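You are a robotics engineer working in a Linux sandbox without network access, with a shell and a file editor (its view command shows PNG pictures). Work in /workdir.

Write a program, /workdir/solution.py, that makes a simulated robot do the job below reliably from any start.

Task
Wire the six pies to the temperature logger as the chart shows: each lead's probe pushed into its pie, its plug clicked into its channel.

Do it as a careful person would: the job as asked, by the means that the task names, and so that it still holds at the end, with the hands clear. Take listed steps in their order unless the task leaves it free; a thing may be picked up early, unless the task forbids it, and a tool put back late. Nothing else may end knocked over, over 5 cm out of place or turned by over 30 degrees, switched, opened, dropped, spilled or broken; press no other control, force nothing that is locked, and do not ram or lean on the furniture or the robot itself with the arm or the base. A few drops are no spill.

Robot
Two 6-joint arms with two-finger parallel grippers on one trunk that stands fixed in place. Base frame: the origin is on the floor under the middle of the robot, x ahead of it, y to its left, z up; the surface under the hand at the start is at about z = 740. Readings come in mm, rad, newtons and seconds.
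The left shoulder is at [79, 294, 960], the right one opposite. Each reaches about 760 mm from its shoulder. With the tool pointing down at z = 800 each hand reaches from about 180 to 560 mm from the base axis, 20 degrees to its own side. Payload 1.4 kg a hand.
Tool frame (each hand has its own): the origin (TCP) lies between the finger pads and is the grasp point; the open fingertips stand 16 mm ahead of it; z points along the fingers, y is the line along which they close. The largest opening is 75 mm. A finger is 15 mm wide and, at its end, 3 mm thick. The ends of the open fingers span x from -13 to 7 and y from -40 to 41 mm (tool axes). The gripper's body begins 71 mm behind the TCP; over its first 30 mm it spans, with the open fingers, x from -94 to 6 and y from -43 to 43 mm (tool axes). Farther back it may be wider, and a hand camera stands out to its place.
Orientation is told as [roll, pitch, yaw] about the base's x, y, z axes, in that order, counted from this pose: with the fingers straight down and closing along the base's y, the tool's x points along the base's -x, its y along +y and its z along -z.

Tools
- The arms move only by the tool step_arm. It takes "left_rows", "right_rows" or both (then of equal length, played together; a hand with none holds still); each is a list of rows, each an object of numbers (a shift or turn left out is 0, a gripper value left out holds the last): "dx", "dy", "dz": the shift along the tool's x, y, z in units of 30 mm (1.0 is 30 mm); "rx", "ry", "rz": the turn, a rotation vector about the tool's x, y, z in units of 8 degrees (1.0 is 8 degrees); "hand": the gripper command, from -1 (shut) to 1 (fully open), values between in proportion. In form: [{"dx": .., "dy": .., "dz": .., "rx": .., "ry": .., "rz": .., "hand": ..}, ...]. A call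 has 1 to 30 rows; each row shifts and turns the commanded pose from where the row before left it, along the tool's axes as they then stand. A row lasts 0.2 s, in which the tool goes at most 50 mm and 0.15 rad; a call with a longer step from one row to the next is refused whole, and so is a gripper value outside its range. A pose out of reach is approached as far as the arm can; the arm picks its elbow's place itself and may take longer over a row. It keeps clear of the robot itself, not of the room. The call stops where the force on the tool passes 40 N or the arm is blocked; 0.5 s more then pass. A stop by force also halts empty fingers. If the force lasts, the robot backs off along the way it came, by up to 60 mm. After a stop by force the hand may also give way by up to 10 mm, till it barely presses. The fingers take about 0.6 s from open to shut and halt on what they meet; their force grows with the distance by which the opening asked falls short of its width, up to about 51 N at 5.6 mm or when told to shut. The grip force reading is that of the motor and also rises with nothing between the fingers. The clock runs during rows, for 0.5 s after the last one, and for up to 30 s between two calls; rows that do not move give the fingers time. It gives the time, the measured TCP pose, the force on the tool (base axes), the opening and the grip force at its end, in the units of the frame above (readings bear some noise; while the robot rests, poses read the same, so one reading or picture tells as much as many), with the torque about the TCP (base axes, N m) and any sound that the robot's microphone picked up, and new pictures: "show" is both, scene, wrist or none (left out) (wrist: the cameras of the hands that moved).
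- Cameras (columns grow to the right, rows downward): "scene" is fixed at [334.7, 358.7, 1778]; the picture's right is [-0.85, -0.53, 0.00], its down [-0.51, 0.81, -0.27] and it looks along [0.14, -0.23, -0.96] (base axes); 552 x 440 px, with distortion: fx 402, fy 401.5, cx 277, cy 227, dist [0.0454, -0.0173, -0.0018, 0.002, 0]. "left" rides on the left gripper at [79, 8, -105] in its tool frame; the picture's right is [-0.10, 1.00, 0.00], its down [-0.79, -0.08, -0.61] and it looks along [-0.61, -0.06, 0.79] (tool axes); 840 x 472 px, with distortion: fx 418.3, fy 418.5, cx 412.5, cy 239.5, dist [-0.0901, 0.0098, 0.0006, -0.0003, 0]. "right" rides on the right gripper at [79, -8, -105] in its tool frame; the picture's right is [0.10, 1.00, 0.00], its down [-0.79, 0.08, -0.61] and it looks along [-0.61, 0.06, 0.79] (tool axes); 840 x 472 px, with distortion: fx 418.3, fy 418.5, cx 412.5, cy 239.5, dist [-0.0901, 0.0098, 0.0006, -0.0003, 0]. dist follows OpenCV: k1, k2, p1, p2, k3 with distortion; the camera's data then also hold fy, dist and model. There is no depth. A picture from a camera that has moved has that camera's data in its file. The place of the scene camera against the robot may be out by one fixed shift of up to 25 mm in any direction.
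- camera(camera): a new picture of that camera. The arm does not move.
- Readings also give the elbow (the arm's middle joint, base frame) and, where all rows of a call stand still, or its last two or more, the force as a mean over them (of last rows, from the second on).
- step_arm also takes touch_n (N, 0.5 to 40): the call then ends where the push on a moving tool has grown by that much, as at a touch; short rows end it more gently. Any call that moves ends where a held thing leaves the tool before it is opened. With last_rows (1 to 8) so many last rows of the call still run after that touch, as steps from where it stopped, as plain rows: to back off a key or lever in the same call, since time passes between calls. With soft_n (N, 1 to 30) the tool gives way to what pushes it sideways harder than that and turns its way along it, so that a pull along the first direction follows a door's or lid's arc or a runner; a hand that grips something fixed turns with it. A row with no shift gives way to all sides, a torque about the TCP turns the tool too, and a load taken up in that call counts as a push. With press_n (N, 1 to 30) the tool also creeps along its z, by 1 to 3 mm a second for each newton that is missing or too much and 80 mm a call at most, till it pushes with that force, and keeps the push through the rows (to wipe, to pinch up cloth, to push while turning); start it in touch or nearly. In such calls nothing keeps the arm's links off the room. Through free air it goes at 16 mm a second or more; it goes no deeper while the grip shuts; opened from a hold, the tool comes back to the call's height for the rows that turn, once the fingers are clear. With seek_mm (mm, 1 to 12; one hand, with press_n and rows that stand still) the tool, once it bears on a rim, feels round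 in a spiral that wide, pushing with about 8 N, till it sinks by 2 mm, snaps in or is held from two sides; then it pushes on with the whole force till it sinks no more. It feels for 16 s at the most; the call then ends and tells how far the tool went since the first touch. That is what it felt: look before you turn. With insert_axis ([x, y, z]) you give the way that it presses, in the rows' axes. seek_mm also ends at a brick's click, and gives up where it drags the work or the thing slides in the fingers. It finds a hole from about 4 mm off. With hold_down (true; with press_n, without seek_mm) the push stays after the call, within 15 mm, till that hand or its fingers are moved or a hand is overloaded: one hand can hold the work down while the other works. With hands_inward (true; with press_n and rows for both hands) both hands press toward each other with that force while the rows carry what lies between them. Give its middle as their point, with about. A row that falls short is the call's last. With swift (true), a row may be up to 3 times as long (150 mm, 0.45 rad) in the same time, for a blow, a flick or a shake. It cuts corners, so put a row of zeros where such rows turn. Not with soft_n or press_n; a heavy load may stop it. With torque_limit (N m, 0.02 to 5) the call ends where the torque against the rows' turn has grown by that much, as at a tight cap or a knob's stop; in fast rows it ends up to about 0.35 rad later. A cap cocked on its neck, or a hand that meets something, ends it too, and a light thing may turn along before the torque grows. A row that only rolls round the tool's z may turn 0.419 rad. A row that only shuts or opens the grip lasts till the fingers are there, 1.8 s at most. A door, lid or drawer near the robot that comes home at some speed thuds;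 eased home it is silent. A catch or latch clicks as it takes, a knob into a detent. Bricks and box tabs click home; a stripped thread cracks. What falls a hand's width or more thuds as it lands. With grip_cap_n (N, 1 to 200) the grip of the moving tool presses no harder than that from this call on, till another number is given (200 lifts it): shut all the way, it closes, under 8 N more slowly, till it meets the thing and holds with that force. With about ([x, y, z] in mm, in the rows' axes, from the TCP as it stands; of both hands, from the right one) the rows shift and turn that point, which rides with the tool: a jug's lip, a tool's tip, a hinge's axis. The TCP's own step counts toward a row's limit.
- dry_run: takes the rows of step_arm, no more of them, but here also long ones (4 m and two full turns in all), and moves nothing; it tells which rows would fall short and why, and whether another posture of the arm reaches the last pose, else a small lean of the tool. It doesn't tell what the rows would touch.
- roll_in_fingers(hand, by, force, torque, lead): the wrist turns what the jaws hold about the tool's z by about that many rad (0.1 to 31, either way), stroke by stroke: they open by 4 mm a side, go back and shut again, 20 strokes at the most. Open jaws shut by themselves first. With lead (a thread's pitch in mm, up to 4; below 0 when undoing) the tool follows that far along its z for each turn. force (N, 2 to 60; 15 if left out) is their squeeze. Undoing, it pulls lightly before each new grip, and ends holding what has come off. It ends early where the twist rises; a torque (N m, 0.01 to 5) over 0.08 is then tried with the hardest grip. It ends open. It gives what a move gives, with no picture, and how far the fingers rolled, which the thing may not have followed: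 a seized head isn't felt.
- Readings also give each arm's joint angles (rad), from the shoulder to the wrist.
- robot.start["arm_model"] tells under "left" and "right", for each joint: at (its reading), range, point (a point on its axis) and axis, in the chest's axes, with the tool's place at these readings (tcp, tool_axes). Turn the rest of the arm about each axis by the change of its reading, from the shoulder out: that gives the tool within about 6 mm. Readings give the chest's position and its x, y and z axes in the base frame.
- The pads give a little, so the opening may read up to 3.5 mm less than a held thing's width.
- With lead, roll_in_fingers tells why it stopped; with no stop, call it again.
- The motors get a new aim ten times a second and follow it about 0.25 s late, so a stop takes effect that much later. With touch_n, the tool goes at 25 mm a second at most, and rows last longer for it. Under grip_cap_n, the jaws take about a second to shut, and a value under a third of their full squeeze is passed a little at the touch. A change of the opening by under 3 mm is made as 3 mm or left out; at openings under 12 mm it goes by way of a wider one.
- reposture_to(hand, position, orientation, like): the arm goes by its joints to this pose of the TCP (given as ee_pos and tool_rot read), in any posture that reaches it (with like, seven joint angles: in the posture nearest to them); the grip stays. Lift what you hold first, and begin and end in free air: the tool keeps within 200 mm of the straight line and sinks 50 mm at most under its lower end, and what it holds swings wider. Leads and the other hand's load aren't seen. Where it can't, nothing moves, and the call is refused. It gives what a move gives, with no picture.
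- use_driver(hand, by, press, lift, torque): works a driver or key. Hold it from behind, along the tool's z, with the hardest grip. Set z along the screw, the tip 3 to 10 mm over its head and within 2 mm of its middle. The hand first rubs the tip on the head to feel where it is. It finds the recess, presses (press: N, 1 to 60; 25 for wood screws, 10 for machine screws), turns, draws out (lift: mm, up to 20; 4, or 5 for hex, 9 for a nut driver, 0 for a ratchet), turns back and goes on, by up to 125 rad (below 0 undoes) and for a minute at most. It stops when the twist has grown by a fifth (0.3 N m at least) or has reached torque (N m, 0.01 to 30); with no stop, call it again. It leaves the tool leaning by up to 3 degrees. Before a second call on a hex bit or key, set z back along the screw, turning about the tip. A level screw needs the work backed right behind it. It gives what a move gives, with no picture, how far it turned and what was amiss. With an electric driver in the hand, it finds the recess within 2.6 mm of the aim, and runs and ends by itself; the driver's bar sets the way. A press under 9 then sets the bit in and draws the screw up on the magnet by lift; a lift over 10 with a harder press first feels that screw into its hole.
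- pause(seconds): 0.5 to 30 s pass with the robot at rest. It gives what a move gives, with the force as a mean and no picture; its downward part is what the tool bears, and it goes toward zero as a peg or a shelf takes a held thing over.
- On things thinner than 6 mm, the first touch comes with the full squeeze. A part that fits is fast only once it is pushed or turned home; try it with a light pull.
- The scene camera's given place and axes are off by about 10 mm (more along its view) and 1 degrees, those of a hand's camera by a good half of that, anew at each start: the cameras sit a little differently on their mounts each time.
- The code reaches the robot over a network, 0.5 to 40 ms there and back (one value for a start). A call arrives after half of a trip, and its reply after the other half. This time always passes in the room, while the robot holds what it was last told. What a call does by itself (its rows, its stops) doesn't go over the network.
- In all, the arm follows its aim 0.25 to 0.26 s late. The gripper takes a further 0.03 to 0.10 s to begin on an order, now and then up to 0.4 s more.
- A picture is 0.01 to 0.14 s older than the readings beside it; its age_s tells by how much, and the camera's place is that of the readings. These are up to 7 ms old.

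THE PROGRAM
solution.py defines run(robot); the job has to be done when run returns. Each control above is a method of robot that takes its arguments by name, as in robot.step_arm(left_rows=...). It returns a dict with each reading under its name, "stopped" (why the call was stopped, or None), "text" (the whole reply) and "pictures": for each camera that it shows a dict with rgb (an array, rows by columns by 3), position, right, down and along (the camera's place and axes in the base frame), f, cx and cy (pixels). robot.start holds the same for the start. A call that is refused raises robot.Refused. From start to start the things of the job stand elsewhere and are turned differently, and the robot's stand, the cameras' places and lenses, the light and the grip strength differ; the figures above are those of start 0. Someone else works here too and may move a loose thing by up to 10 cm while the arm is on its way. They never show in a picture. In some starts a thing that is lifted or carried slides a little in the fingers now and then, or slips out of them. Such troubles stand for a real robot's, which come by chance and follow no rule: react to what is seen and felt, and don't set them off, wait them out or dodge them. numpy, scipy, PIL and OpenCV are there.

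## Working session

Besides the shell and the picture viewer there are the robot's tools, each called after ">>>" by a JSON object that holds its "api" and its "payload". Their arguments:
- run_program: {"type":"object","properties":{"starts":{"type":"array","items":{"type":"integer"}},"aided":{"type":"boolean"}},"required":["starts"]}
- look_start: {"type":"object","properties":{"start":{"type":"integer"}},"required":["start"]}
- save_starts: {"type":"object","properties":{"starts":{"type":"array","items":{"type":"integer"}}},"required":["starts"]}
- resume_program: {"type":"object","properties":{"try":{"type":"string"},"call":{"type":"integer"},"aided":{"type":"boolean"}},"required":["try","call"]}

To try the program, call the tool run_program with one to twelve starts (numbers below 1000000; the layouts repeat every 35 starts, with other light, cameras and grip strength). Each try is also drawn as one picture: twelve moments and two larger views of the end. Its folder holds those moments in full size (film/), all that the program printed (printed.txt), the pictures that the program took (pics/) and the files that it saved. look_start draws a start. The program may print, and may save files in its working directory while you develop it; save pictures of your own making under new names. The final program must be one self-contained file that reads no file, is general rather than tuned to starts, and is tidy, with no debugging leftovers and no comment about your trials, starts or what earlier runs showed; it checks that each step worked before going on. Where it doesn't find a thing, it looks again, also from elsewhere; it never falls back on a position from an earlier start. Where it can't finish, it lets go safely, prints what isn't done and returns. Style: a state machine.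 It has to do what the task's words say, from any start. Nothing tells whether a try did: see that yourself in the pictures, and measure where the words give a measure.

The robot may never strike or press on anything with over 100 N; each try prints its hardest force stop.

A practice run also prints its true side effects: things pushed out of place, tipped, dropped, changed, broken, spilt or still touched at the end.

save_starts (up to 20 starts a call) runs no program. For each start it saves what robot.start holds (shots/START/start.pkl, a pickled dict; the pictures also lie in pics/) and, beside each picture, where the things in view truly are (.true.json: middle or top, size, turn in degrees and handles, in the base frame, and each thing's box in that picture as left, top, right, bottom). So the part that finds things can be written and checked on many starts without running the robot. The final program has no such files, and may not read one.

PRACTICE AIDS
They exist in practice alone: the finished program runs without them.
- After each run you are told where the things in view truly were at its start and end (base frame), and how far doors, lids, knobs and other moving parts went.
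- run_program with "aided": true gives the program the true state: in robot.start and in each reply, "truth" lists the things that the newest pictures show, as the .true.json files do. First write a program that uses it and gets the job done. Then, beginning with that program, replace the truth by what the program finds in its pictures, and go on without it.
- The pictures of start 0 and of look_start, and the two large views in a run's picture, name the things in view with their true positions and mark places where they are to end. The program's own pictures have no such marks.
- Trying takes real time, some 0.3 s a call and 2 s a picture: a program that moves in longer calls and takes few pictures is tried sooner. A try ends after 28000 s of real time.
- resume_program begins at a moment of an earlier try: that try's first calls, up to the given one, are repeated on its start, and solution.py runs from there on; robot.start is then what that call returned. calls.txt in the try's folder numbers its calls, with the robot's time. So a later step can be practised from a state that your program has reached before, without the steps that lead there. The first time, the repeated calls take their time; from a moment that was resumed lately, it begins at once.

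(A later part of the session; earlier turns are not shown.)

```bash
cd /workdir && wc -l dev/p*.py && cat dev/p1_geom.py dev/p2_arm.py
```

```text
   326 dev/p1_geom.py
   383 dev/p2_arm.py
   301 dev/p3_ends.py
   286 dev/p4_survey.py
   287 dev/p5_pick.py
   151 dev/p6_pivot.py
   288 dev/p7_insert.py
   241 dev/p8_job.py
    12 dev/pic.py
    13 dev/plot.py
  2288 total
import copy
import itertools

import cv2
import numpy as np
from scipy.optimize import least_squares
from scipy.spatial.transform import Rotation
import harness as H  # dev

# Lengths are in mm, in the base frame unless said otherwise.
TABLE_Z = 740.0
PIE_Z = 791.6                    # height of the pies' holes
SOCKET_Z = PIE_Z + 3.4           # height of the logger's top
PIE_PITCH, SOCKET_PITCH = 82.0, 36.0
PIE_GRID = PIE_PITCH * np.array([[x, y, 0] for x in (.5, -.5) for y in (1, 0, -1)])   # A..F
SOCKET_ROW = SOCKET_PITCH * np.array([[0, 2.5 - i, 0] for i in range(6)])             # 1..6
FINGERTIP = np.array([6.0, 1.5, 15.5])   # corner seen by the hand's camera, y beyond half the opening
FULL_OPENING = 75.0
UP = np.array([0.0, 0.0, 1.0])
FINGERS_DOWN = np.diag([-1.0, 1.0, -1.0])


# ---------------------------------------------------------------- geometry

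def unit(v):
    v = np.asarray(v, float)
    return v / np.maximum(np.linalg.norm(v, axis=-1, keepdims=True), 1e-9)


def norm(v):
    return np.linalg.norm(v, axis=-1)


def rot(w):
    """Rotation matrices of rotation vectors."""
    w = np.asarray(w, float)
    return Rotation.from_rotvec(w.reshape(-1, 3)).as_matrix().reshape(w.shape + (3,))


def rotvec(R):
    return Rotation.from_matrix(R.reshape(-1, 3, 3)).as_rotvec().reshape(R.shape[:-1])


def turn(R, v):
    return (R @ np.asarray(v, float)[..., None])[..., 0]


def inverse(R):
    return np.swapaxes(R, -1, -2)


def orthonormal(columns):
    u, _, v = np.linalg.svd(np.array(columns, float).T)
    return u @ v


def about_z(degrees):
    return rot(np.multiply.outer(np.radians(degrees), UP))


def about_y(degrees):
    return rot(np.multiply.outer(np.radians(degrees), [0, 1, 0]))


def leaning(yaw, tilt):
    """Tool axes with the fingers leaning from straight down toward the compass direction yaw."""
    return about_z(yaw) @ about_y(-np.asarray(tilt)) @ FINGERS_DOWN


def heading(v):
    return np.degrees(np.arctan2(v[..., 1], v[..., 0]))


def angle_between(a, b):
    return np.degrees(np.arccos(np.clip(np.sum(unit(a) * unit(b), -1), -1, 1)))


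def placed(points, pose, z):
    """Points of a thing that stands at pose = (x, y, yaw) at height z."""
    return points @ about_z(pose[2]).T + [pose[0], pose[1], z]


def plane_grid(x0, x1, y0, y1, z, step):
    x, y = np.meshgrid(np.arange(x0, x1, step), np.arange(y0, y1, step), indexing="ij")
    return np.stack([x, y, np.full(x.shape, float(z))], -1)


# ---------------------------------------------------------------- arm model

class Kinematics:
    """The nominal arm; every method works on stacks of postures."""

    def __init__(self, model, chest):
        self.used = [i for i, axis in enumerate(model["axis"]) if np.any(axis)]
        self.at = np.array(model["at"])[self.used]
        self.low, self.high = np.array(model["range"])[self.used].T
        self.points = np.array(model["point"])[self.used] + chest
        self.axes = unit(np.array(model["axis"])[self.used])
        self.tcp = np.array(model["tcp"]) + chest
        self.tool = orthonormal(model["tool_axes"])

    def forward(self, q):
        """TCP, tool axes, and a point on and the direction of each joint's axis."""
        q = np.asarray(q, float)
        turns = rot((q - self.at)[..., None] * self.axes)
        R = np.broadcast_to(np.eye(3), q.shape[:-1] + (3, 3))
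        t = np.zeros(q.shape[:-1] + (3,))
        points, axes = [], []
        for k in range(6):
            points.append(R @ self.points[k] + t)
            axes.append(R @ self.axes[k])
            R = R @ turns[..., k, :, :]
            t = points[-1] - R @ self.points[k]
        return R @ self.tcp + t, R @ self.tool, np.stack(points, -2), np.stack(axes, -2)

    def solve(self, p, R, start=None):
        """Joint angles for poses, and their distance (rad) from the limits: below 0 if out of reach."""
        shape = np.broadcast_shapes(np.shape(p)[:-1], np.shape(R)[:-2])
        q = np.broadcast_to(self.at if start is None else start, shape + (6,)).copy()
        weight = np.array([1, 1, 1, 200, 200, 200.0])
        for _ in range(30):
            now_p, now_R, points, axes = self.forward(q)
            error = np.concatenate([p - now_p, rotvec(R @ inverse(now_R))], -1) * weight
            if norm(error).max() < .03:
                break
            Jt = np.concatenate([np.cross(axes, now_p[..., None, :] - points), axes], -1) * weight
            step = np.linalg.solve(Jt @ inverse(Jt) + 30 * np.eye(6), Jt @ error[..., None])[..., 0]
            step /= np.maximum(1, np.abs(step).max(-1, keepdims=True) / .4)
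            q = np.clip(q + step, self.low, self.high)
        room = np.minimum(q - self.low, self.high - q)
        room[..., 2] = np.minimum(room[..., 2], .5 * (q[..., 2] - .3))     # a stretched elbow is a limit too
        return q, np.where(norm(error) < 1, room.min(-1), -.01 * norm(error))


class Posture:
    """What the error model needs to know of joint angles q, last moved in the given directions."""

    MIDDLE = np.array([.5, .5, 1.3, 1.1, 1.57, 0])

    def __init__(self, kin, q, direction):
        p, R, self.points, self.axes = kin.forward(q)
        P, A = self.points, self.axes
        masses = [(1.0, (P[..., 1, :] + P[..., 2, :]) / 2), (.9, (P[..., 2, :] + P[..., 3, :]) / 2),
                  (.4, P[..., 4, :]), (.4, P[..., 5, :]), (.7, p + R @ [-40, 0, -90])]
        torque = np.zeros(np.shape(q))
        for link, (mass, centre) in enumerate(masses):
            moment = np.cross(centre[..., None, :] - P, -9.81e-3 * mass * UP)
            torque += np.sum(moment * A, -1) * (np.arange(6) <= link + 1)
        d = q - self.MIDDLE
        self.terms = np.stack([np.ones_like(d), d, np.sin(2 * d), np.cos(2 * d), torque,
                               np.tanh(torque / .1), direction + 0 * d], -2)
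        along = np.stack([np.broadcast_to([1.0, 0, 0], p.shape), A[..., 0, :], unit(P[..., 2, :] - P[..., 1, :]),
                          A[..., 4, :], A[..., 3, :], A[..., 4, :]], -2)
        self.across = np.stack([along, np.cross(A, along)], -3)


class Errors:
    """How the true arm and its camera differ from their readings; a vector with a prior.

    It holds the camera's mount, a shift of the arm's base, each joint's angle error as a sum
    of the terms of Posture, and the skew of each joint's axis. Angles are in degrees."""

    MEAN = np.concatenate([np.zeros(9), np.zeros(24), [0, 0, .3, .3, 0, 0], [0, .05, 0, .1, .05, .05],
                           [-.11, -.04, 0, -.03, -.08, -.02], np.zeros(12)])
    SPREAD = np.concatenate([[7, 7, 9, .9, .9, .9, 1.5, 1.5, 1.5], [2] * 6, [.9] * 6, [.3] * 12,
                             [.01, .2, .3, .6, .5, .3], [.01, .1, .1, .2, .25, .4], [.04] * 6, [.4] * 12])

    def __init__(self, values):
        self.values = values

    @property
    def strain(self):
        """How unlikely such errors are: the sum of their squares, each in units of its spread."""
        return np.sum(((self.values - self.MEAN) / self.SPREAD) ** 2)

    def correct(self, posture, p, R):
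        """True pose of something on the hand that is read at (p, R)."""
        x = self.values
        angle = np.sum(posture.terms * x[9:51].reshape(7, 6), -2)
        skew = np.sum(posture.across * x[51:].reshape(2, 6, 1), -3)
        turns = rot(np.radians(posture.axes * angle[..., None] + skew))
        for k in range(5, -1, -1):
            pivot = posture.points[..., k, :]
            p, R = pivot + turn(turns[..., k, :, :], p - pivot), turns[..., k, :, :] @ R
        return p + x[6:9], R

    def mounted(self, p, R):
        """Pose of the camera that is said to be at (p, R), as it really sits on its mount."""
        return p + R @ self.values[:3], R @ rot(np.radians(self.values[3:6]))


# ---------------------------------------------------------------- pictures

class View:
    """A picture with its camera's lens and pose (pos, and R with the columns right, down, along)."""

    def __init__(self, picture):
        self.rgb = picture["rgb"]
        self.focal = np.array([picture["f"], picture.get("fy", picture["f"])])
        self.centre = np.array([picture["cx"], picture["cy"]])
        self.dist = np.array(picture.get("dist", np.zeros(5)), float)
        self.pos = np.array(picture["position"], float)
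        self.R = orthonormal([picture["right"], picture["down"], picture["along"]])

    def pixels(self, local):
        z = np.maximum(local[..., 2], 1e-3)
        x, y = local[..., 0] / z, local[..., 1] / z
        r2 = np.minimum(x * x + y * y, 2.5)
        k1, k2, p1, p2, k3 = self.dist
        gain = 1 + r2 * (k1 + r2 * (k2 + r2 * k3))
        return np.stack([x * gain + 2 * p1 * x * y + p2 * (r2 + 2 * x * x),
                         y * gain + p1 * (r2 + 2 * y * y) + 2 * p2 * x * y], -1) * self.focal + self.centre

    def project(self, points):
        return self.pixels((np.asarray(points, float) - self.pos) @ self.R)

    def inside(self, uv, border=1):
        size = np.array(self.rgb.shape[1::-1])
        return np.all((uv >= border) & (uv <= size - 1 - border), -1)

    def rays(self, uv):
        K = np.array([[self.focal[0], 0, self.centre[0]], [0, self.focal[1], self.centre[1]], [0, 0, 1]])
        xy = cv2.undistortPoints(np.array(uv, float).reshape(-1, 1, 2), K, self.dist).reshape(-1, 2)
        return unit(np.c_[xy, np.ones(len(xy))] @ self.R.T).reshape(np.shape(uv)[:-1] + (3,))

    def on_plane(self, uv, z):
        rays = self.rays(uv)
        return self.pos + rays * ((z - self.pos[2]) / rays[..., 2])[..., None]

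    def sample(self, points, image=None):
        """The picture's values at a 2-D array of points, and which of them are in view."""
        uv = self.project(points).astype(np.float32)
        image = self.rgb if image is None else image
        return cv2.remap(image, uv[..., 0], uv[..., 1], cv2.INTER_LINEAR), self.inside(uv)


def silhouette(view, parts):
    """Where a picture shows convex parts, given by their corners."""
    mask = np.zeros(view.rgb.shape[:2], np.uint8)
    for corners in parts:
        if np.min((corners - view.pos) @ view.R[:, 2]) > 5:
            cv2.fillConvexPoly(mask, cv2.convexHull(np.int32(np.round(view.project(corners)))), 1)
    return mask


def box_corners(low, high):
    return np.array(list(itertools.product(*zip(low, high))), float)


def box_distance(points, low, high):
    """Distance of points from a box; below 0 inside it."""
    outside = np.maximum(low - points, points - high)
    return norm(np.maximum(outside, 0)) + np.minimum(outside.max(-1), 0)


def ring_kernel(inner, outer):
    n = int(outer) + 1
    radius = np.hypot(*np.mgrid[-n:n + 1, -n:n + 1])
    return ((radius >= inner) & (radius <= outer)).astype(np.uint8)


def find_holes(view, kind, middle, half):
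    """Pixels of the round holes of pies (grey on crust) or sockets (dark on white) in a patch."""
    step = .7
    z = PIE_Z if kind == "pie" else SOCKET_Z
    grid = plane_grid(middle[0] - half[0], middle[0] + half[0], middle[1] - half[1], middle[1] + half[1], z, step)
    image, seen = view.sample(grid)
    red, green, blue = cv2.split(cv2.GaussianBlur(image.astype(np.float32) + 3, (0, 0), .6 / step))
    warmth = (red - blue) / (red + blue)
    if kind == "pie":
        level, fits, kernel = red - blue, seen & (warmth > .2), ring_kernel(4.8 / step, 8 / step)
    else:
        level, fits, kernel = green, seen & (warmth < .22) & (green > 45), ring_kernel(5.3 / step, 6.3 / step)
    around = cv2.erode(level * fits, kernel)
    score = (around - level) / np.maximum(cv2.dilate(level, kernel), 5) * (around > 8)
    n = int(4.5 / step)
    offsets = np.stack(np.mgrid[-n:n + 1, -n:n + 1], -1)
    holes = []
    for i, j in np.argwhere((score == cv2.dilate(score, np.ones((11, 11)))) & (score > .2)):
        if n <= i < score.shape[0] - n and n <= j < score.shape[1] - n:
            depth = (around[i, j] - level[i - n:i + n + 1, j - n:j + n + 1]) / (around[i, j] - level[i, j])
            weight = np.clip(depth - .25, 0, .5) * (norm(offsets) <= n)
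            if 2 * step * np.sqrt(np.sum(weight > .25) / np.pi) > 2.9:
                holes.append(grid[i, j] + np.r_[step * np.tensordot(weight, offsets) / weight.sum(), 0])
    return view.project(np.reshape(holes, (-1, 3)))


def match_pattern(model, found, reach, warp, tolerance):
    """Pairs {model index: found index} under the best shift (up to reach) and turn or scale (up to warp)."""
    model, found = model[:, 0] + 1j * model[:, 1], found[:, 0] + 1j * found[:, 1]
    best, pairs = 0, {}
    for i, j in itertools.combinations(range(len(model)), 2):
        factor = (found[:, None] - found[None]) / (model[i] - model[j])
        for a, b in np.argwhere(np.abs(factor - 1) < warp):
            moved = (model - model[i]) * factor[a, b] + found[a]
            shift = abs(moved.mean() - model.mean())
            gaps = np.abs(moved[:, None] - found[None])
            near = gaps.min(1) < tolerance
            score = near.sum() - gaps.min(1)[near].sum() / tolerance / 3 - .4 * shift / reach
            if shift < reach and score > best:
                best, pairs = score, {k: gaps[k].argmin() for k in np.flatnonzero(near)}
    return pairs


def find_fingertip(rgb, guess):
    """Pixel of the tip of a dark finger that points up the picture near guess, or None."""
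    x0, y0 = int(guess[0]) - 50, int(guess[1]) - 55
    patch = cv2.GaussianBlur(rgb[y0:y0 + 135, x0:x0 + 100].astype(np.float32), (0, 0), .7).max(-1)
    patch = cv2.resize(patch, None, fx=4, fy=4, interpolation=cv2.INTER_CUBIC)
    dark, light = np.percentile(patch[-120:], 12), np.median(patch[:240])
    mask = cv2.morphologyEx((patch < .55 * dark + .45 * light).astype(np.uint8), cv2.MORPH_OPEN, np.ones((7, 7)))
    count, labels, stats, _ = cv2.connectedComponentsWithStats(mask)
    rooted = [i for i in range(1, count) if stats[i, 1] + stats[i, 3] == mask.shape[0]]
    if not rooted or light < 1.8 * dark:
        return None
    mask = labels == max(rooted, key=lambda i: stats[i, 4])
    top = np.argmax(mask.sum(1) >= 12)
    if not 8 <= top < len(mask) - 140:
        return None
    labels = cv2.connectedComponents(np.uint8(mask[top:top + 141]))[1]
    wedge = labels == labels[0].max()
    widths = wedge[::20].sum(1) / 4          # they grow steadily on a finger, but not on a lead or its end
    if not (8 < widths[2] < 21 and 14 < widths[5] < 40 and np.diff(widths).min() > .4):
        return None
    column = np.nonzero(wedge[8:20])[1].mean()
    return np.array([x0, y0]) + (np.array([column, top]) + .5) / 4 - .5


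# ---------------------------------------------------------------- the arms

STIFFNESS = np.array([80.0, 80, 80, 12, 10, 10])                 # of the joints, N m/rad
STICKING = np.radians([.22, .33, .18, .25, .2, .25])              # how far each joint trails its aim
< truncated lines 345-437 >
...p1, R1, q1, room = self.reading_for(p, R)
            if room < 0:
                raise Trouble("a pose is out of the %s arm's reach" % self.name)
            swing = rotvec(R0.T @ R1)
            n = max(1, int(np.ceil(max(norm(p1 - p0) / step, norm(swing) / min(.13, step / 150)))))
            share = np.arange(1, n + 1)[:, None] / n
            ps, Rs = p0 + share * (p1 - p0), R0 @ rot(share * swing)
            if n > 2 and self.kin.solve(ps, Rs, q0 + share * (q1 - q0))[1].min() < .005:
                share = np.arange(1, 2 * n + 1)[:, None] / (2 * n)
                ps, Rs = self.kin.forward(q0 + share * (q1 - q0))[:2]
                ps[-1], Rs[-1] = p1, R1
            poses += zip(ps, Rs)
            p0, R0, q0 = p1, R1, q1
        return poses

    def in_short_steps(self, poses):
        """The poses to command, with more between them where a row would be too long."""
        steps = []
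        for (p0, R0), (p1, R1) in zip([self.commanded] + poses, poses):
            swing = rotvec(R0.T @ R1)
            n = int(max(norm(p1 - p0) / 46, norm(swing) / .14)) + 1
            steps += [(p0 + k / n * (p1 - p0), R0 @ rot(k / n * swing)) for k in range(1, n + 1)]
        return steps

    def rows(self, poses, opening=None):
        """Rows of step_arm that lead through poses to command."""
        rows = []
        for p, R in poses:
            p0, R0 = self.commanded
            values = np.r_[(p - p0) @ R0 / 30, np.degrees(rotvec(R0.T @ R)) / 8]
            rows.append(dict(zip(("dx", "dy", "dz", "rx", "ry", "rz"), map(float, values))))
            if opening is not None:
                rows[-1]["hand"] = min(2 * opening / FULL_OPENING - 1, 1.0)
            self.commanded = p, R
        return rows

    def move(self, *waypoints, step=44.0, opening=None, **options):
        return self.rig.drive({self: self.path(waypoints, step)}, opening, **options)

    def get_in_step(self):
        """Command the present aim outright, so that the rows start from a known one again."""
        p, R = self.commanded
        angles = Rotation.from_matrix(R @ FINGERS_DOWN).as_euler("xyz")
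        like = np.insert(self.q, 2, 0)
        self.read(self.rig.robot.reposture_to(hand=self.name, position=p.tolist(), orientation=angles.tolist(), like=like.tolist()))
        self.in_step = True
        H.log("in step", self.name, self.read_pose[0] - p)  # dev

    def joints_for(self, pose):
        return self.kin.solve(*pose, self.q)[0]

    def learn_sag(self, way, trust):
        """Note how far the joints hang from their aims, having last moved the given way (-1 to 1)."""
        trailing = self.joints_for(self.commanded) - self.joints_for(self.read_pose)
        self.sag = self.sag + trust * (trailing - STICKING * way - self.sag)

    def reading_near(self, p, R):
        """The pose that will be read at a true pose nearby."""
        now_p, now_R = self.pose
        return self.read_pose[0] + p - now_p, R @ now_R.T @ self.read_pose[1]

    def nudge(self, p, R, free=True, step=10.0):
        """A short move to a true pose that allows for the joints' sag and friction."""
        q, goal = self.joints_for(self.read_pose), self.joints_for(self.reading_near(p, R))
        way = np.sign(goal - q) * (np.abs(goal - q) > .0005)
        distance = norm(p - self.pose[0])
        if distance > 60:
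            raise Trouble("the %s arm has not followed its commands" % self.name)
        shares = np.r_[np.linspace(0, 1, 2 + int(distance / step))[1:], 1]
        aims = q + shares[:, None] * (goal - q) + self.sag + STICKING * way
        reply = self.rig.drive({self: list(zip(*self.kin.forward(aims)[:2]))}, contact=True)
        if free and not reply["stopped"]:
            self.learn_sag(way, .5 * np.abs(way))
        H.log("nudge", self.name, f"asked {distance:.1f} left", p - self.pose[0], "F", self.force)  # dev
        return reply

    def settle(self, p, R, tolerance=.6, rounds=3):
        """Bring the tool close to a true pose nearby."""
        for _ in range(rounds):
            if norm(self.pose[0] - p) > tolerance:
                self.nudge(p, R)

    def pushing(self, q, force, point, wrist=1.0):
        """The pose to command for a push at a point of the tool, at joint angles q; the wrist does this share of its part."""
        p, R, points, axes = self.kin.forward(q)
        torques = turn(np.cross(axes, ((p + turn(R, point))[..., None, :] - points) / 1000), force)
        wound = torques / STIFFNESS * np.repeat([1, wrist], 3)
        return self.kin.forward(q + self.sag + wound / np.maximum(np.abs(wound).max(-1, keepdims=True) / MOST_WOUND, 1))[:2]

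    def press(self, read_pose, forces, point=np.zeros(3)):
        """Command the tool to stay at a read pose, or pass through several, and push with one force after the other.

        Such a command lies far beyond the tool, and must not be one that the controller would cut short."""
        q = self.joints_for(read_pose)
        if q.ndim > 1:
            q = q + STICKING * np.tanh(np.diff(q, axis=0, prepend=[self.joints_for(self.read_pose)]) / .0005)
        for wrist, share in ((1, 1), (.85, 1), (.7, 1), (.5, 1), (.25, 1), (.5, .8), (.5, .6), (.5, .4)):
            poses = list(zip(*self.pushing(q, share * np.asarray(forces), point, wrist)))
            if not np.any(forces) or self.accepts(poses):
                if wrist < 1: H.log("wrist", wrist, share)  # dev
                return self.rig.drive({self: poses}, contact=True)
        raise Trouble("the %s arm has no room to push" % self.name)

    def relax(self):
        """Stop pushing on whatever the tool touches."""
        self.press(self.read_pose, np.zeros((2, 3)))
        if norm(self.force) > 10:
            self.get_in_step()

    def stay(self, rows=1, opening=None, **options):
        return self.rig.drive({self: [self.commanded] * rows}, opening, contact=True, **options)

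    def view(self, picture):
        view = View(picture)
        view.arm, view.q, view.direction = self, self.q, self.direction
        view.width, view.read_pose = self.width, (view.pos, view.R)
        view.wood, view.mount = self.wood, self.camera_mount
        self.locate(view)
        return view

    def locate(self, view):
        posture = Posture(self.kin, view.q, view.direction)
        view.pos, view.R = self.errors.correct(posture, *self.errors.mounted(*view.read_pose))

    def look(self):
        reply = self.rig.robot.camera(camera=self.name)
        view = self.view(reply["pictures"][self.name])
        H.seen(view)  # dev
        return view

    def measure_fingertips(self, view):
        p, R = self.camera_mount
        for sign in (-1, 1):
            point = (FINGERTIP + [0, view.width / 2, 0]) * [1, sign, 1]
            pixel = find_fingertip(view.rgb, view.pixels((point - p) @ R))
            if pixel is not None:
                self.fingertips.append((point, pixel))


class Rig:
    """Both arms, and the tin and the logger by which they are calibrated."""

    def __init__(self, robot):
        self.robot = robot
        self.arms = self.left, self.right = Arm(self, "left"), Arm(self, "right")
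        self.lens = View(robot.start["pictures"]["left"])
        self.tin = self.logger = None        # x, y, yaw
        self.tops = None
        self.standing = set()                # the holes in which ends stand
        self.snapped = False                 # whether a snap has been heard since this was cleared

    def other(self, arm):
        return self.right if arm is self.left else self.left

    def drive(self, paths, opening=None, contact=False, resume=True, **options):
        """Play paths of one or both arms; the last call's reply.

        Unless contact is meant, a stop is Trouble, and a call that ends early for another reason is resumed once."""
        before = {arm: arm.commanded for arm in paths}
        paths = {arm: arm.in_short_steps(path) for arm, path in paths.items()}
        count = min(max(map(len, paths.values())), 30)
        rows = {arm.name + "_rows": arm.rows((path + path[-1:] * count)[:count], opening) for arm, path in paths.items()}
        reply = self.robot.step_arm(**rows, **options)
        for arm in self.arms:
            arm.read(reply)
        self.snapped |= "snap" in reply["text"]
        rest, fell_short = {}, False
        for arm, path in paths.items():
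            (p, R), played = arm.read_pose, [before[arm]] + path[:count]
            gaps = [max(norm(p - aim_p), 220 * norm(rotvec(R.T @ aim_R))) for aim_p, aim_R in played]
            rest[arm] = path[count:]
            if reply["stopped"] or not contact and gaps[-1] > 20:
                H.log("RESYNC", arm.name, reply["stopped"], p - played[-1][0], [l for l in reply["text"].split("\n") if "[" not in l and "width" not in l and "force:" not in l])  # dev
                arm.commanded, arm.in_step, arm.sag = arm.read_pose, False, arm.sag * bool(reply["stopped"])
                rest[arm], fell_short = path[np.argmin(gaps):] * resume, True
            elif not contact:
                way = np.tanh((arm.joints_for(played[-1]) - arm.joints_for(played[-2])) / STICKING)
                arm.learn_sag(way, float(np.abs(way).max() > .5))
        if reply["stopped"] and not contact:
            raise Trouble(reply["stopped"])
        rest = {arm: path for arm, path in rest.items() if path and not reply["stopped"]}
        return self.drive(rest, opening, contact, resume and not fell_short, **options) if rest else reply

    @property
    def holes(self):
        """Pies A to F, then sockets 1 to 6."""
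        return self.holes_at(self.tin, self.logger)

    @staticmethod
    def holes_at(tin, logger):
        return np.vstack([placed(PIE_GRID, tin, PIE_Z), placed(SOCKET_ROW, logger, SOCKET_Z)])

    def boxes(self):
        """Pose, lowest and highest corner of the tin, its pies, the logger and the chart behind it."""
        return [(self.tin, [-96, -128, TABLE_Z], [81, 128, 777]), (self.tin, [-74, -115, 777], [74, 115, 795]),
                (self.logger, [-30, -123, TABLE_Z], [60, 123, SOCKET_Z]), (self.logger, [85, -165, TABLE_Z], [150, 165, 950])]

    def clearance(self, points):
        """Distance of points from the boxes and the standing ends; below 0 inside them."""
        distances = []
        for hole in self.holes[list(self.standing)]:
            offset = points - hole
            offset[..., 2] = np.maximum(offset[..., 2] - 42, 0)
            distances.append(norm(offset) - BODY_RADIUS)
        for pose, low, high in self.boxes():
            distances.append(box_distance((points - [pose[0], pose[1], 0]) @ about_z(pose[2]), low, high))
        return np.min(distances, 0)

    def calibrate(self):
        """Fit both arms' errors and the places of tin and logger to everything that was measured."""
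        size = len(Errors.MEAN)
        data = []
        for arm in self.arms:
            views = arm.sightings
            seen = [(i, k, uv) for i, view in enumerate(views) for k, uv in view.holes.items()]
            stack = lambda get: np.array([get(view) for view in views])
            posture = Posture(arm.kin, stack(lambda v: v.q), stack(lambda v: v.direction)) if views else None
            data.append((posture, stack(lambda v: v.read_pose[0]), stack(lambda v: v.read_pose[1]),
                         [np.array(c) for c in zip(*seen)], [np.array(c) for c in zip(*arm.fingertips)]))
        places = np.r_[self.tin, self.logger]

        def misfit(x, which):
            posture, p, R, seen, tips = data[which]
            scaled = x[6 + which * size:][:size]
            errors, parts = Errors(Errors.MEAN + scaled * Errors.SPREAD), [np.zeros((0, 2))]
            if seen:
                p, R = errors.correct(posture, *errors.mounted(p, R))
                index, hole, uv = seen
                points = self.holes_at(x[:3], x[3:6])[hole]
                parts.append((self.lens.pixels(turn(inverse(R[index]), points - p[index])) - uv) / .7)
            if tips:
                p, R = errors.mounted(*self.arms[which].mount)
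                parts.append((self.lens.pixels((tips[0] - p) @ R) - tips[1]) / .5)
            return np.r_[np.vstack(parts).ravel(), scaled]

        x = np.concatenate([places] + [(arm.errors.values - Errors.MEAN) / Errors.SPREAD for arm in self.arms])
        for _ in range(8):
            normal, gradient = np.diag(np.r_[np.full(6, 1e-3), np.zeros(2 * size)]), np.zeros(len(x))
            for which in (0, 1):
                free = np.r_[:6, 6 + which * size:6 + (which + 1) * size]
                r = misfit(x, which)
                J = np.array([misfit(x + 1e-3 * (np.arange(len(x)) == k), which) - r for k in free]) / 1e-3
                trust = np.r_[1 / (1 + r[:-size] ** 2 / 16), np.ones(size)]
                normal[np.ix_(free, free)] += J * trust @ J.T
                gradient[free] += J * trust @ r
            step = np.linalg.solve(normal, gradient)
            x = x - step
            if np.abs(step).max() < .05:
                break
        self.tin, self.logger = x[:3], x[3:6]
        for which, arm in enumerate(self.arms):
            arm.errors = Errors(Errors.MEAN + x[6 + which * size:][:size] * Errors.SPREAD)
            for view in arm.sightings:
                arm.locate(view)

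    def fit_view(self, view, points, pixels, spread=(30, 6)):
        """Correct a view's pose by known points; the largest misfit in pixels."""
        p, R = view.pos, view.R

        def misfit(x):
            view.pos, view.R = p + x[:3], rot(np.radians(x[3:])) @ R
            return np.r_[(view.project(points) - pixels).ravel() / .3, x / np.repeat(spread, 3)]

        misfit(least_squares(misfit, np.zeros(6)).x)
        return norm(view.project(points) - pixels).max()

    def row_is_known(self):
        return any(max(view.holes) > 5 for arm in self.arms for view in arm.sightings)

    def identify_holes(self, view, reach, warp):
        """Set view.holes = {index in self.holes: pixel} for the holes that the view shows.

        A part of the row of sockets counts only where it cannot be mistaken for another part."""
        holes, view.holes = self.holes, {}
        for first, kind, half in ((0, "pie", (85, 115)), (6, "socket", (45, 110))):
            pattern, pairs = holes[first:first + 6], {}
            pixels = find_holes(view, kind, pattern.mean(0), np.add(half, max(reach, 25)))
            if len(pixels) >= 3:
                pairs = match_pattern(pattern, view.on_plane(pixels, pattern[0, 2]), reach, warp, 3 + 30 * warp)
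            if len(pairs) >= (3 if kind == "pie" or reach < SOCKET_PITCH / 2 else 6):
                view.holes.update({first + k: pixels[j] for k, j in pairs.items()})
                self.fit_view(view, holes[list(view.holes)], np.array(list(view.holes.values())))
                reach = 14
            reach = reach if self.row_is_known() else 60
        return view.holes
```

```bash
cd /workdir && cat dev/p3_ends.py
```

```text
# ---------------------------------------------------------------- the leads' ends in pictures

# Logarithms of red/green and blue/green, less those of the table's wood.
TINTS = {"wood": (0, 0), "crust": (.3, -.35), "grey": (-.17, .36), "red": (.85, .3), "green": (-.9, -.13),
         "blue": (-.6, 1.0), "purple": (.4, 1.35)}
BODY_RADIUS = 5.9
BODY_LENGTH = {"plug": 27.6, "probe": 33.6}
GRIP_TO_FRONT = {kind: length - 3.2 for kind, length in BODY_LENGTH.items()}
PIN_LENGTH = {"plug": 14.0, "probe": 32.0}
PIN_RADIUS = {"plug": 1.75, "probe": 1.5}
AXIS_Z = TABLE_Z + BODY_RADIUS           # height of the axis of an end that lies on the table


def wood_colour(rgb):
    pixels = rgb[::4, ::4].reshape(-1, 3) + 1.0
    red, blue = np.log(pixels[:, [0, 2]] / pixels[:, [1]]).T
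    wood = (red > .05) & (red < .5) & (blue < -.3) & (blue > -.8) & (pixels[:, 1] > 45)
    return np.median(pixels[wood], 0) if wood.sum() > 500 else None


def against_wood(image, wood):
    """Logarithms of a picture's colours less those of the wood nearby, so that shade drops out."""
    ratio = np.log((image + 3) / np.float32(wood + 3))
    small = ratio[::4, ::4]
    weight = np.float32((norm(small[..., [0, 2]] - small[..., [1]]) < .17) & (small[..., 1] > -1.5))[..., None]
    sums = cv2.GaussianBlur(np.dstack([small * weight, weight]), (0, 0), 3.5)
    return ratio - cv2.resize(sums[..., :3] / (sums[..., 3:] + .01), image.shape[1::-1])


def ramp(x):
    return np.clip(x + .5, 0, 1)


def hand_parts(width):
    """Corners of the convex parts of a gripper in its tool frame: both fingers and the body."""
    finger = np.array([[6, 0, 16], [6, 3.5, 16], [-4, 0, 16], [-4, 3.5, 16], [6, 0, -75], [6, 31, -55],
                       [6, 31, -75], [-80, 0, -58], [-70, 34, -50], [-60, 34, -75]]) + [0, width / 2, 0]
    return [finger, finger * [1, -1, 1], box_corners((-94, -60, -100), (0, 60, -57))]


def in_tool_frame(view):
    """The view with its camera's pose given in the frame of the hand that carries it."""
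    view = copy.copy(view)
    view.pos, view.R = view.mount
    return view


def own_hand(view):
    """The parts of the hand that carries the camera, in the frame in which the view's pose is given."""
    p, R = view.mount
    return [view.pos + (part - p) @ R @ view.R.T for part in hand_parts(view.width)]


class End:
    """A probe or plug: the middle of its body's front face, and the direction in which its pin points."""

    def __init__(self, kind, front, axis):
        self.kind, self.front, self.axis = kind, front, axis

    def along(self, distance):
        return self.front + np.multiply.outer(distance, self.axis)

    @property
    def tip(self):
        return self.along(PIN_LENGTH[self.kind])

    @property
    def middle(self):
        return self.along(-BODY_LENGTH[self.kind] / 2)

    @property
    def grip(self):
        return self.along(-GRIP_TO_FRONT[self.kind])

    @property
    def raised(self):
        """How much higher its middle is than when it lies level, if it rests on the table with its rear up."""
        sine, half = -self.axis[..., 2], BODY_LENGTH[self.kind] / 2
        cosine = np.sqrt(1 - sine ** 2)
        on_tip = (half + PIN_LENGTH[self.kind]) * sine + PIN_RADIUS[self.kind] * cosine
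        return np.maximum(half * sine + BODY_RADIUS * cosine, on_tip) - BODY_RADIUS

    @property
    def lifted(self):
        """The same for the place where it is gripped."""
        return self.grip[2] - self.middle[2] + self.raised

    def carried(self, p, R):
        """This end, given in the frame (p, R), in the base frame."""
        return End(self.kind, p + turn(R, self.front), turn(R, self.axis))

    def strip(self, view, along, across):
        """Points beside the axis, as a camera sees it."""
        points = self.along(along)
        return points + np.asarray(across)[..., None] * unit(np.cross(points - view.pos, self.axis))


def outline_of(kind):
    """Rows of: along, across, radius by which it bulges along, outward along and across, weight."""
    length, pin, r = BODY_LENGTH[kind], PIN_LENGTH[kind], BODY_RADIUS
    half = [(s, r, 0, 0, 1, 1) for s in np.linspace(2.5 - length, -2, 9)]
    half += [(0, t, np.sqrt((r - .3) ** 2 - t * t), 1, .2, 1.5) for t in (2.8, 3.5, 4.2)]
    half += [(-length, t, -np.sqrt((r - .3) ** 2 - t * t), -1, .2, 2.5) for t in (4.3, 4.8)]
    half += [(-length - s, 3.7 - .105 * s, 0, 0, 1, 1) for s in (4.5, 6.5, 8.5)]
    half += [(s, PIN_RADIUS[kind], 0, 0, 1, .7) for s in np.linspace(5, pin - 5, 5)] + [(pin - .3, .3, 0, 1, 0, .5)]
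    return np.vstack([half, np.array(half) * [1, -1, 1, 1, -1, 1]])


OUTLINES = {kind: outline_of(kind) for kind in BODY_LENGTH}


class Sight:
    """A view in which ends of one colour are sought, leaving out what lies behind the given convex parts.

    An end is sought among those that place(x) gives for stacks of parameters x, scaled to about a mm.
    Of its outline, only what lies less than `back` behind the front face is used."""

    def __init__(self, view, colour, hidden=(), back=50.0):
        self.view, self.back = view, back
        self.image = cv2.GaussianBlur(view.rgb.astype(np.float32), (0, 0), .7)
        self.logs = np.log(self.image + 15) @ np.float32(2 * np.eye(3) - 1 / 3)     # tints count double
        ratio = against_wood(self.image, view.wood)
        tint, brightness = ratio[..., [0, 2]] - ratio[..., [1]], ratio.mean(-1)
        distance = {name: norm(tint - np.float32(centre)) for name, centre in TINTS.items()}

        def share(*names):
            nearest = lambda inside: np.min([d for name, d in distance.items() if (name in names) == inside], 0)
            return ramp((nearest(False) - nearest(True)) / .3)

        self.neutral, self.warm = share("grey", "wood", "crust"), share("wood", "crust")
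        if colour == "white":
            self.own = share("grey") * ramp((brightness - .1) / .2)
        elif colour == "black":
            sheen = 2.6 * np.clip(tint[..., 1] - tint[..., 0], 0, .52) ** 2
            self.own = share("grey", "wood") * ramp((sheen - .72 - brightness) / .2)
        else:
            self.own = share(colour)
        self.bare = self.warm * ramp((brightness + .65) / .25) * ramp((.4 - brightness) / .2)
        self.ratio = ratio  # dev
        self.shown = 1 - np.float32(silhouette(view, hidden))
        self.layers = np.dstack([self.logs, self.own])

    def table(self, kind):
        return OUTLINES[kind][OUTLINES[kind][:, 0] > -self.back]

    def outline(self, end):
        """Points of the outline of a stack of ends, their outward directions, and their weights where in view."""
        along, across, bulge, out_along, out_across, weight = self.table(end.kind).T[..., None]
        axis = end.axis[:, None]
        points = end.front[:, None] + along * axis
        sideways = np.cross(unit(points - self.view.pos), axis)
        sine = np.clip(norm(sideways), .35, 1)[..., None]
        points = points + (bulge * np.sqrt(1 - sine ** 2) * axis + across * sideways) / sine
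        shown, seen = self.view.sample(points, self.shown)
        return points, (out_along * axis + out_across * sideways) / sine, weight[:, 0] * shown * seen

    def quality(self, end):
        """How well the picture shows the outlines of a stack of ends, from 0 to 1, and the share of them in view."""
        points, outward, weight = self.outline(end)
        table = self.table(end.kind)
        inner, outer = (self.view.sample(points + sign * outward, self.layers)[0] for sign in (-1, 1))
        body, side = table[:, 0] < 0, np.int32(table[:, 1] > 0)
        votes = weight[:, None] * (body & (side == [[0], [1]])) + 1e-6
        paint = (votes @ inner / votes.sum(-1, keepdims=True))[:, side]
        unlike = lambda a, b: 1 - 1 / (1 + np.sum((a - b)[..., :3] ** 2, -1) / .12)
        edge = unlike(inner, outer)
        painted = np.maximum(unlike(outer, paint) - unlike(inner, paint), inner[..., 3] - outer[..., 3])
        value = np.where(table[:, 0] <= 0, (edge + painted) * (.3 + .2 * inner[..., 3]), edge)
        seen = weight.sum(1) / table[:, 5].sum()
        return np.sum(value * weight, 1) / table[:, 5].sum() / (.7 * seen + .3), seen

    def search(self, place, spans):
        """The best parameters on a grid of unit steps, and their quality."""
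        trials = np.array(list(itertools.product(*[np.arange(-n, n + 1.0) for n in spans])))
        scores = self.quality(place(trials))[0] - .03 * np.sum((trials / np.maximum(spans, 1)) ** 2, 1)
        return trials[scores.argmax()], scores.max()

    def refine(self, place, x, spread):
        """The end near place(x) whose outline lies on the picture's edges; spread is how far from 0 x may be."""
        for reach in (1.4, 1.0, .8):
            points, outward, weight = (part[0] for part in self.outline(place(x[None])))
            steps = np.linspace(-reach, reach, 15)
            profile = self.view.sample(points[:, None] + steps[:, None] * outward[:, None], self.image)[0]
            slope = norm(np.gradient(profile, steps, axis=1)) ** 4 + 1e-3
            edges = self.view.project(points + (slope @ steps / slope.sum(1))[:, None] * outward)
            normals = self.view.project(points + outward) - self.view.project(points)
            normals *= (np.sqrt(weight) * np.minimum(slope.max(1) ** .25 / 30, 1) / .15 / norm(normals) ** 2)[:, None]
            for _ in range(3):
                trials = x + .01 * np.eye(len(x) + 1, len(x), -1)
                r = np.sum((self.view.project(self.outline(place(trials))[0]) - edges) * normals, -1)
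                J, trust = (r[1:] - r[0]) / .01, 1 / (1 + r[0] ** 2 / 4)
                prior = 1 / np.square(spread)
                x = x - np.linalg.solve(J * trust @ J.T + np.diag(prior), J * trust @ r[0] + prior * x)
        stack = place(x[None])
        end = End(stack.kind, stack.front[0], stack.axis[0])
        end.quality, end.seen = (value[0] for value in self.quality(stack))
        return end

    def band(self, end, layer, first, last, across):
        """A layer's values in rows across the axis, from first to last along it; rows out of view are left out."""
        points = end.strip(self.view, np.arange(first, last)[:, None], [across])
        shown, seen = self.view.sample(points, self.shown)
        seen = (seen & (shown > .5)).all(1)
        return self.view.sample(points, layer)[0][seen if seen.mean() > .5 else seen & False]

    def needle(self, end, first, last):
        """How clearly a thin colourless line runs along the axis ahead of the body, from 0 to 1; NaN if hidden."""
        across = [-3.6, -1.2, -.6, 0, .6, 1.2, 3.6]
        band, neutral, warm = (self.band(end, layer, first, last, across) for layer in (self.logs, self.neutral, self.warm))
        band = band[(neutral.min(1) > .5) & (warm.max(1) > .5)]
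        contrast = norm(band[:, 1:-1, None] - band[:, None, [0, -1]]).min(2).max(1)
        return ramp((np.median(contrast) - .26) / .24) if len(band) > 2 else np.nan

    def pointing(self, end):
        """Above 0 if what is ahead of the body differs more from it in colour than what is behind it."""
        length = BODY_LENGTH[end.kind]
        bands = [self.band(end, self.logs, first, first + 7, [-1, 0, 1]) for first in (5, -length / 2 - 3, -length - 11)]
        if min(map(len, bands)) == 0:
            return np.nan
        ahead, body, behind = (np.median(band.max(1), 0) for band in bands)
        return np.tanh(norm(ahead - body) - norm(behind - body))


def level_end(kind, middle, yaw):
    """Placing of an end that lies level: along, across, and turned in steps of 4 degrees."""
    def place(x):
        axis = about_z(yaw + 4 * x[:, 2])[..., 0]
        return End(kind, middle + x[:, :2] @ about_z(yaw).T[:2] + axis * BODY_LENGTH[kind] / 2, axis)
    return place


def pitched_end(kind, middle, yaw, eye, pitch):
    """Placing as in level_end, but with the rear held up by a pitch and steps of 6 degrees, on the same line of sight."""
    def place(x):
        level = level_end(kind, middle, yaw)(x)
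        axis = (about_z(heading(level.axis)) @ about_y(np.maximum(pitch + 6 * x[:, 3], 0)))[..., 0]
        toward = eye - level.middle
        centre = level.middle + toward * (End(kind, level.front, axis).raised / toward[:, 2])[:, None]
        return End(kind, centre + axis * BODY_LENGTH[kind] / 2, axis)
    return place


def likely_bodies(sight, middle, half):
    """Middles and directions of the blobs in a patch that have the size of an end's body."""
    grid = plane_grid(middle[0] - half[0], middle[0] + half[0], middle[1] - half[1], middle[1] + half[1], AXIS_Z, 1.5)
    own, seen = sight.view.sample(grid, sight.own * sight.shown)
    offsets = 1.5 * np.stack(np.mgrid[-13:14, -13:14], -1)
    yaws, responses = np.arange(0, 180, 12), []
    for yaw in yaws:
        along, across = np.moveaxis(offsets @ about_z(yaw)[:2, :2], -1, 0)
        strips = [(np.abs(along) < 17) & (np.abs(across - at) < width) for at, width in ((0, 5), (-10, 2), (10, 2))]
        inner, *sides = (cv2.filter2D(own * seen, -1, strip / strip.sum()) for strip in strips)
        responses.append(inner - .45 * np.sum(sides, 0))
    best = np.max(responses, 0)
    for _ in range(6):
        peak = np.unravel_index(best.argmax(), best.shape)
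        if best[peak] < .4:
            return
        yaw = yaws[np.argmax([response[peak] for response in responses])]
        yield grid[peak], yaw
        best[np.all(np.abs((grid - grid[peak]) @ about_z(yaw)) < [34, 9, 1], -1)] = 0


def end_at(sight, kinds, pitched, middle, yaw):
    """The end that best explains a blob, with its score and whether its kind and direction are sure; or None."""
    fits = []
    for kind, flip in itertools.product(kinds, (0, 180)):
        place = pitched_end(kind, middle, yaw + flip, sight.view.pos, 24) if pitched else level_end(kind, middle, yaw + flip)
        spans = (9, 3, 5, 4) if pitched else (9, 3, 3)
        end = sight.refine(place, sight.search(place, spans)[0], np.full(len(spans), 9.0))
        signs = np.array([sight.needle(end, 5, 11), sight.pointing(end), sight.needle(end, 17, 30) - .5])
        end.score = end.quality + np.nan_to_num(signs) @ [.1, .25, .3 if kind == "probe" else -.3]
        end.told = np.isfinite(signs[1:1 + len(kinds)]).all()
        fits.append(end)
    end, second = sorted(fits, key=lambda end: -end.score)[:2]
    across = sight.band(end, sight.own, 3 - BODY_LENGTH[end.kind], -2, [-10, -4, -2, 0, 2, 4, 10])
    across = across.mean(0) if len(across) else np.zeros(7)
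    end.filled = np.sort(across[1:6])[2] - .35 * across[[0, 6]].sum()
    end.lead = end.score - second.score
    end.sure = end.lead > (.08 if end.told else .25) and end.seen > .7 and end.quality > .45
    return end if end.score > .5 and end.quality > .33 and end.filled > .5 else None


def lying_ends(sight, kinds, middle, half, pitched=False):
    """The ends that lie in a patch, level or perhaps pitched, the clearest first."""
    ends = filter(None, (end_at(sight, kinds, pitched, *blob) for blob in likely_bodies(sight, middle, half)))
    ends = sorted(ends, key=lambda end: -end.score)
    return [end for k, end in enumerate(ends) if all(norm(end.middle - other.middle) > 11 for other in ends[:k])]


def near_held(held):
    """Placing near a held end, in the tool frame: along it, across it, toward a finger, swung and skewed."""
    sideways = np.array([0.0, 1, 0])
    across = unit(np.cross(sideways, held.axis))

    def place(x):
        axis = unit(about_y(2 * x[:, 3]) @ held.axis + .04 * x[:, 4:] * sideways)
        return End(held.kind, held.grip + x[:, :3] @ [held.axis, across, sideways] + GRIP_TO_FRONT[held.kind] * axis, axis)
    return place
```

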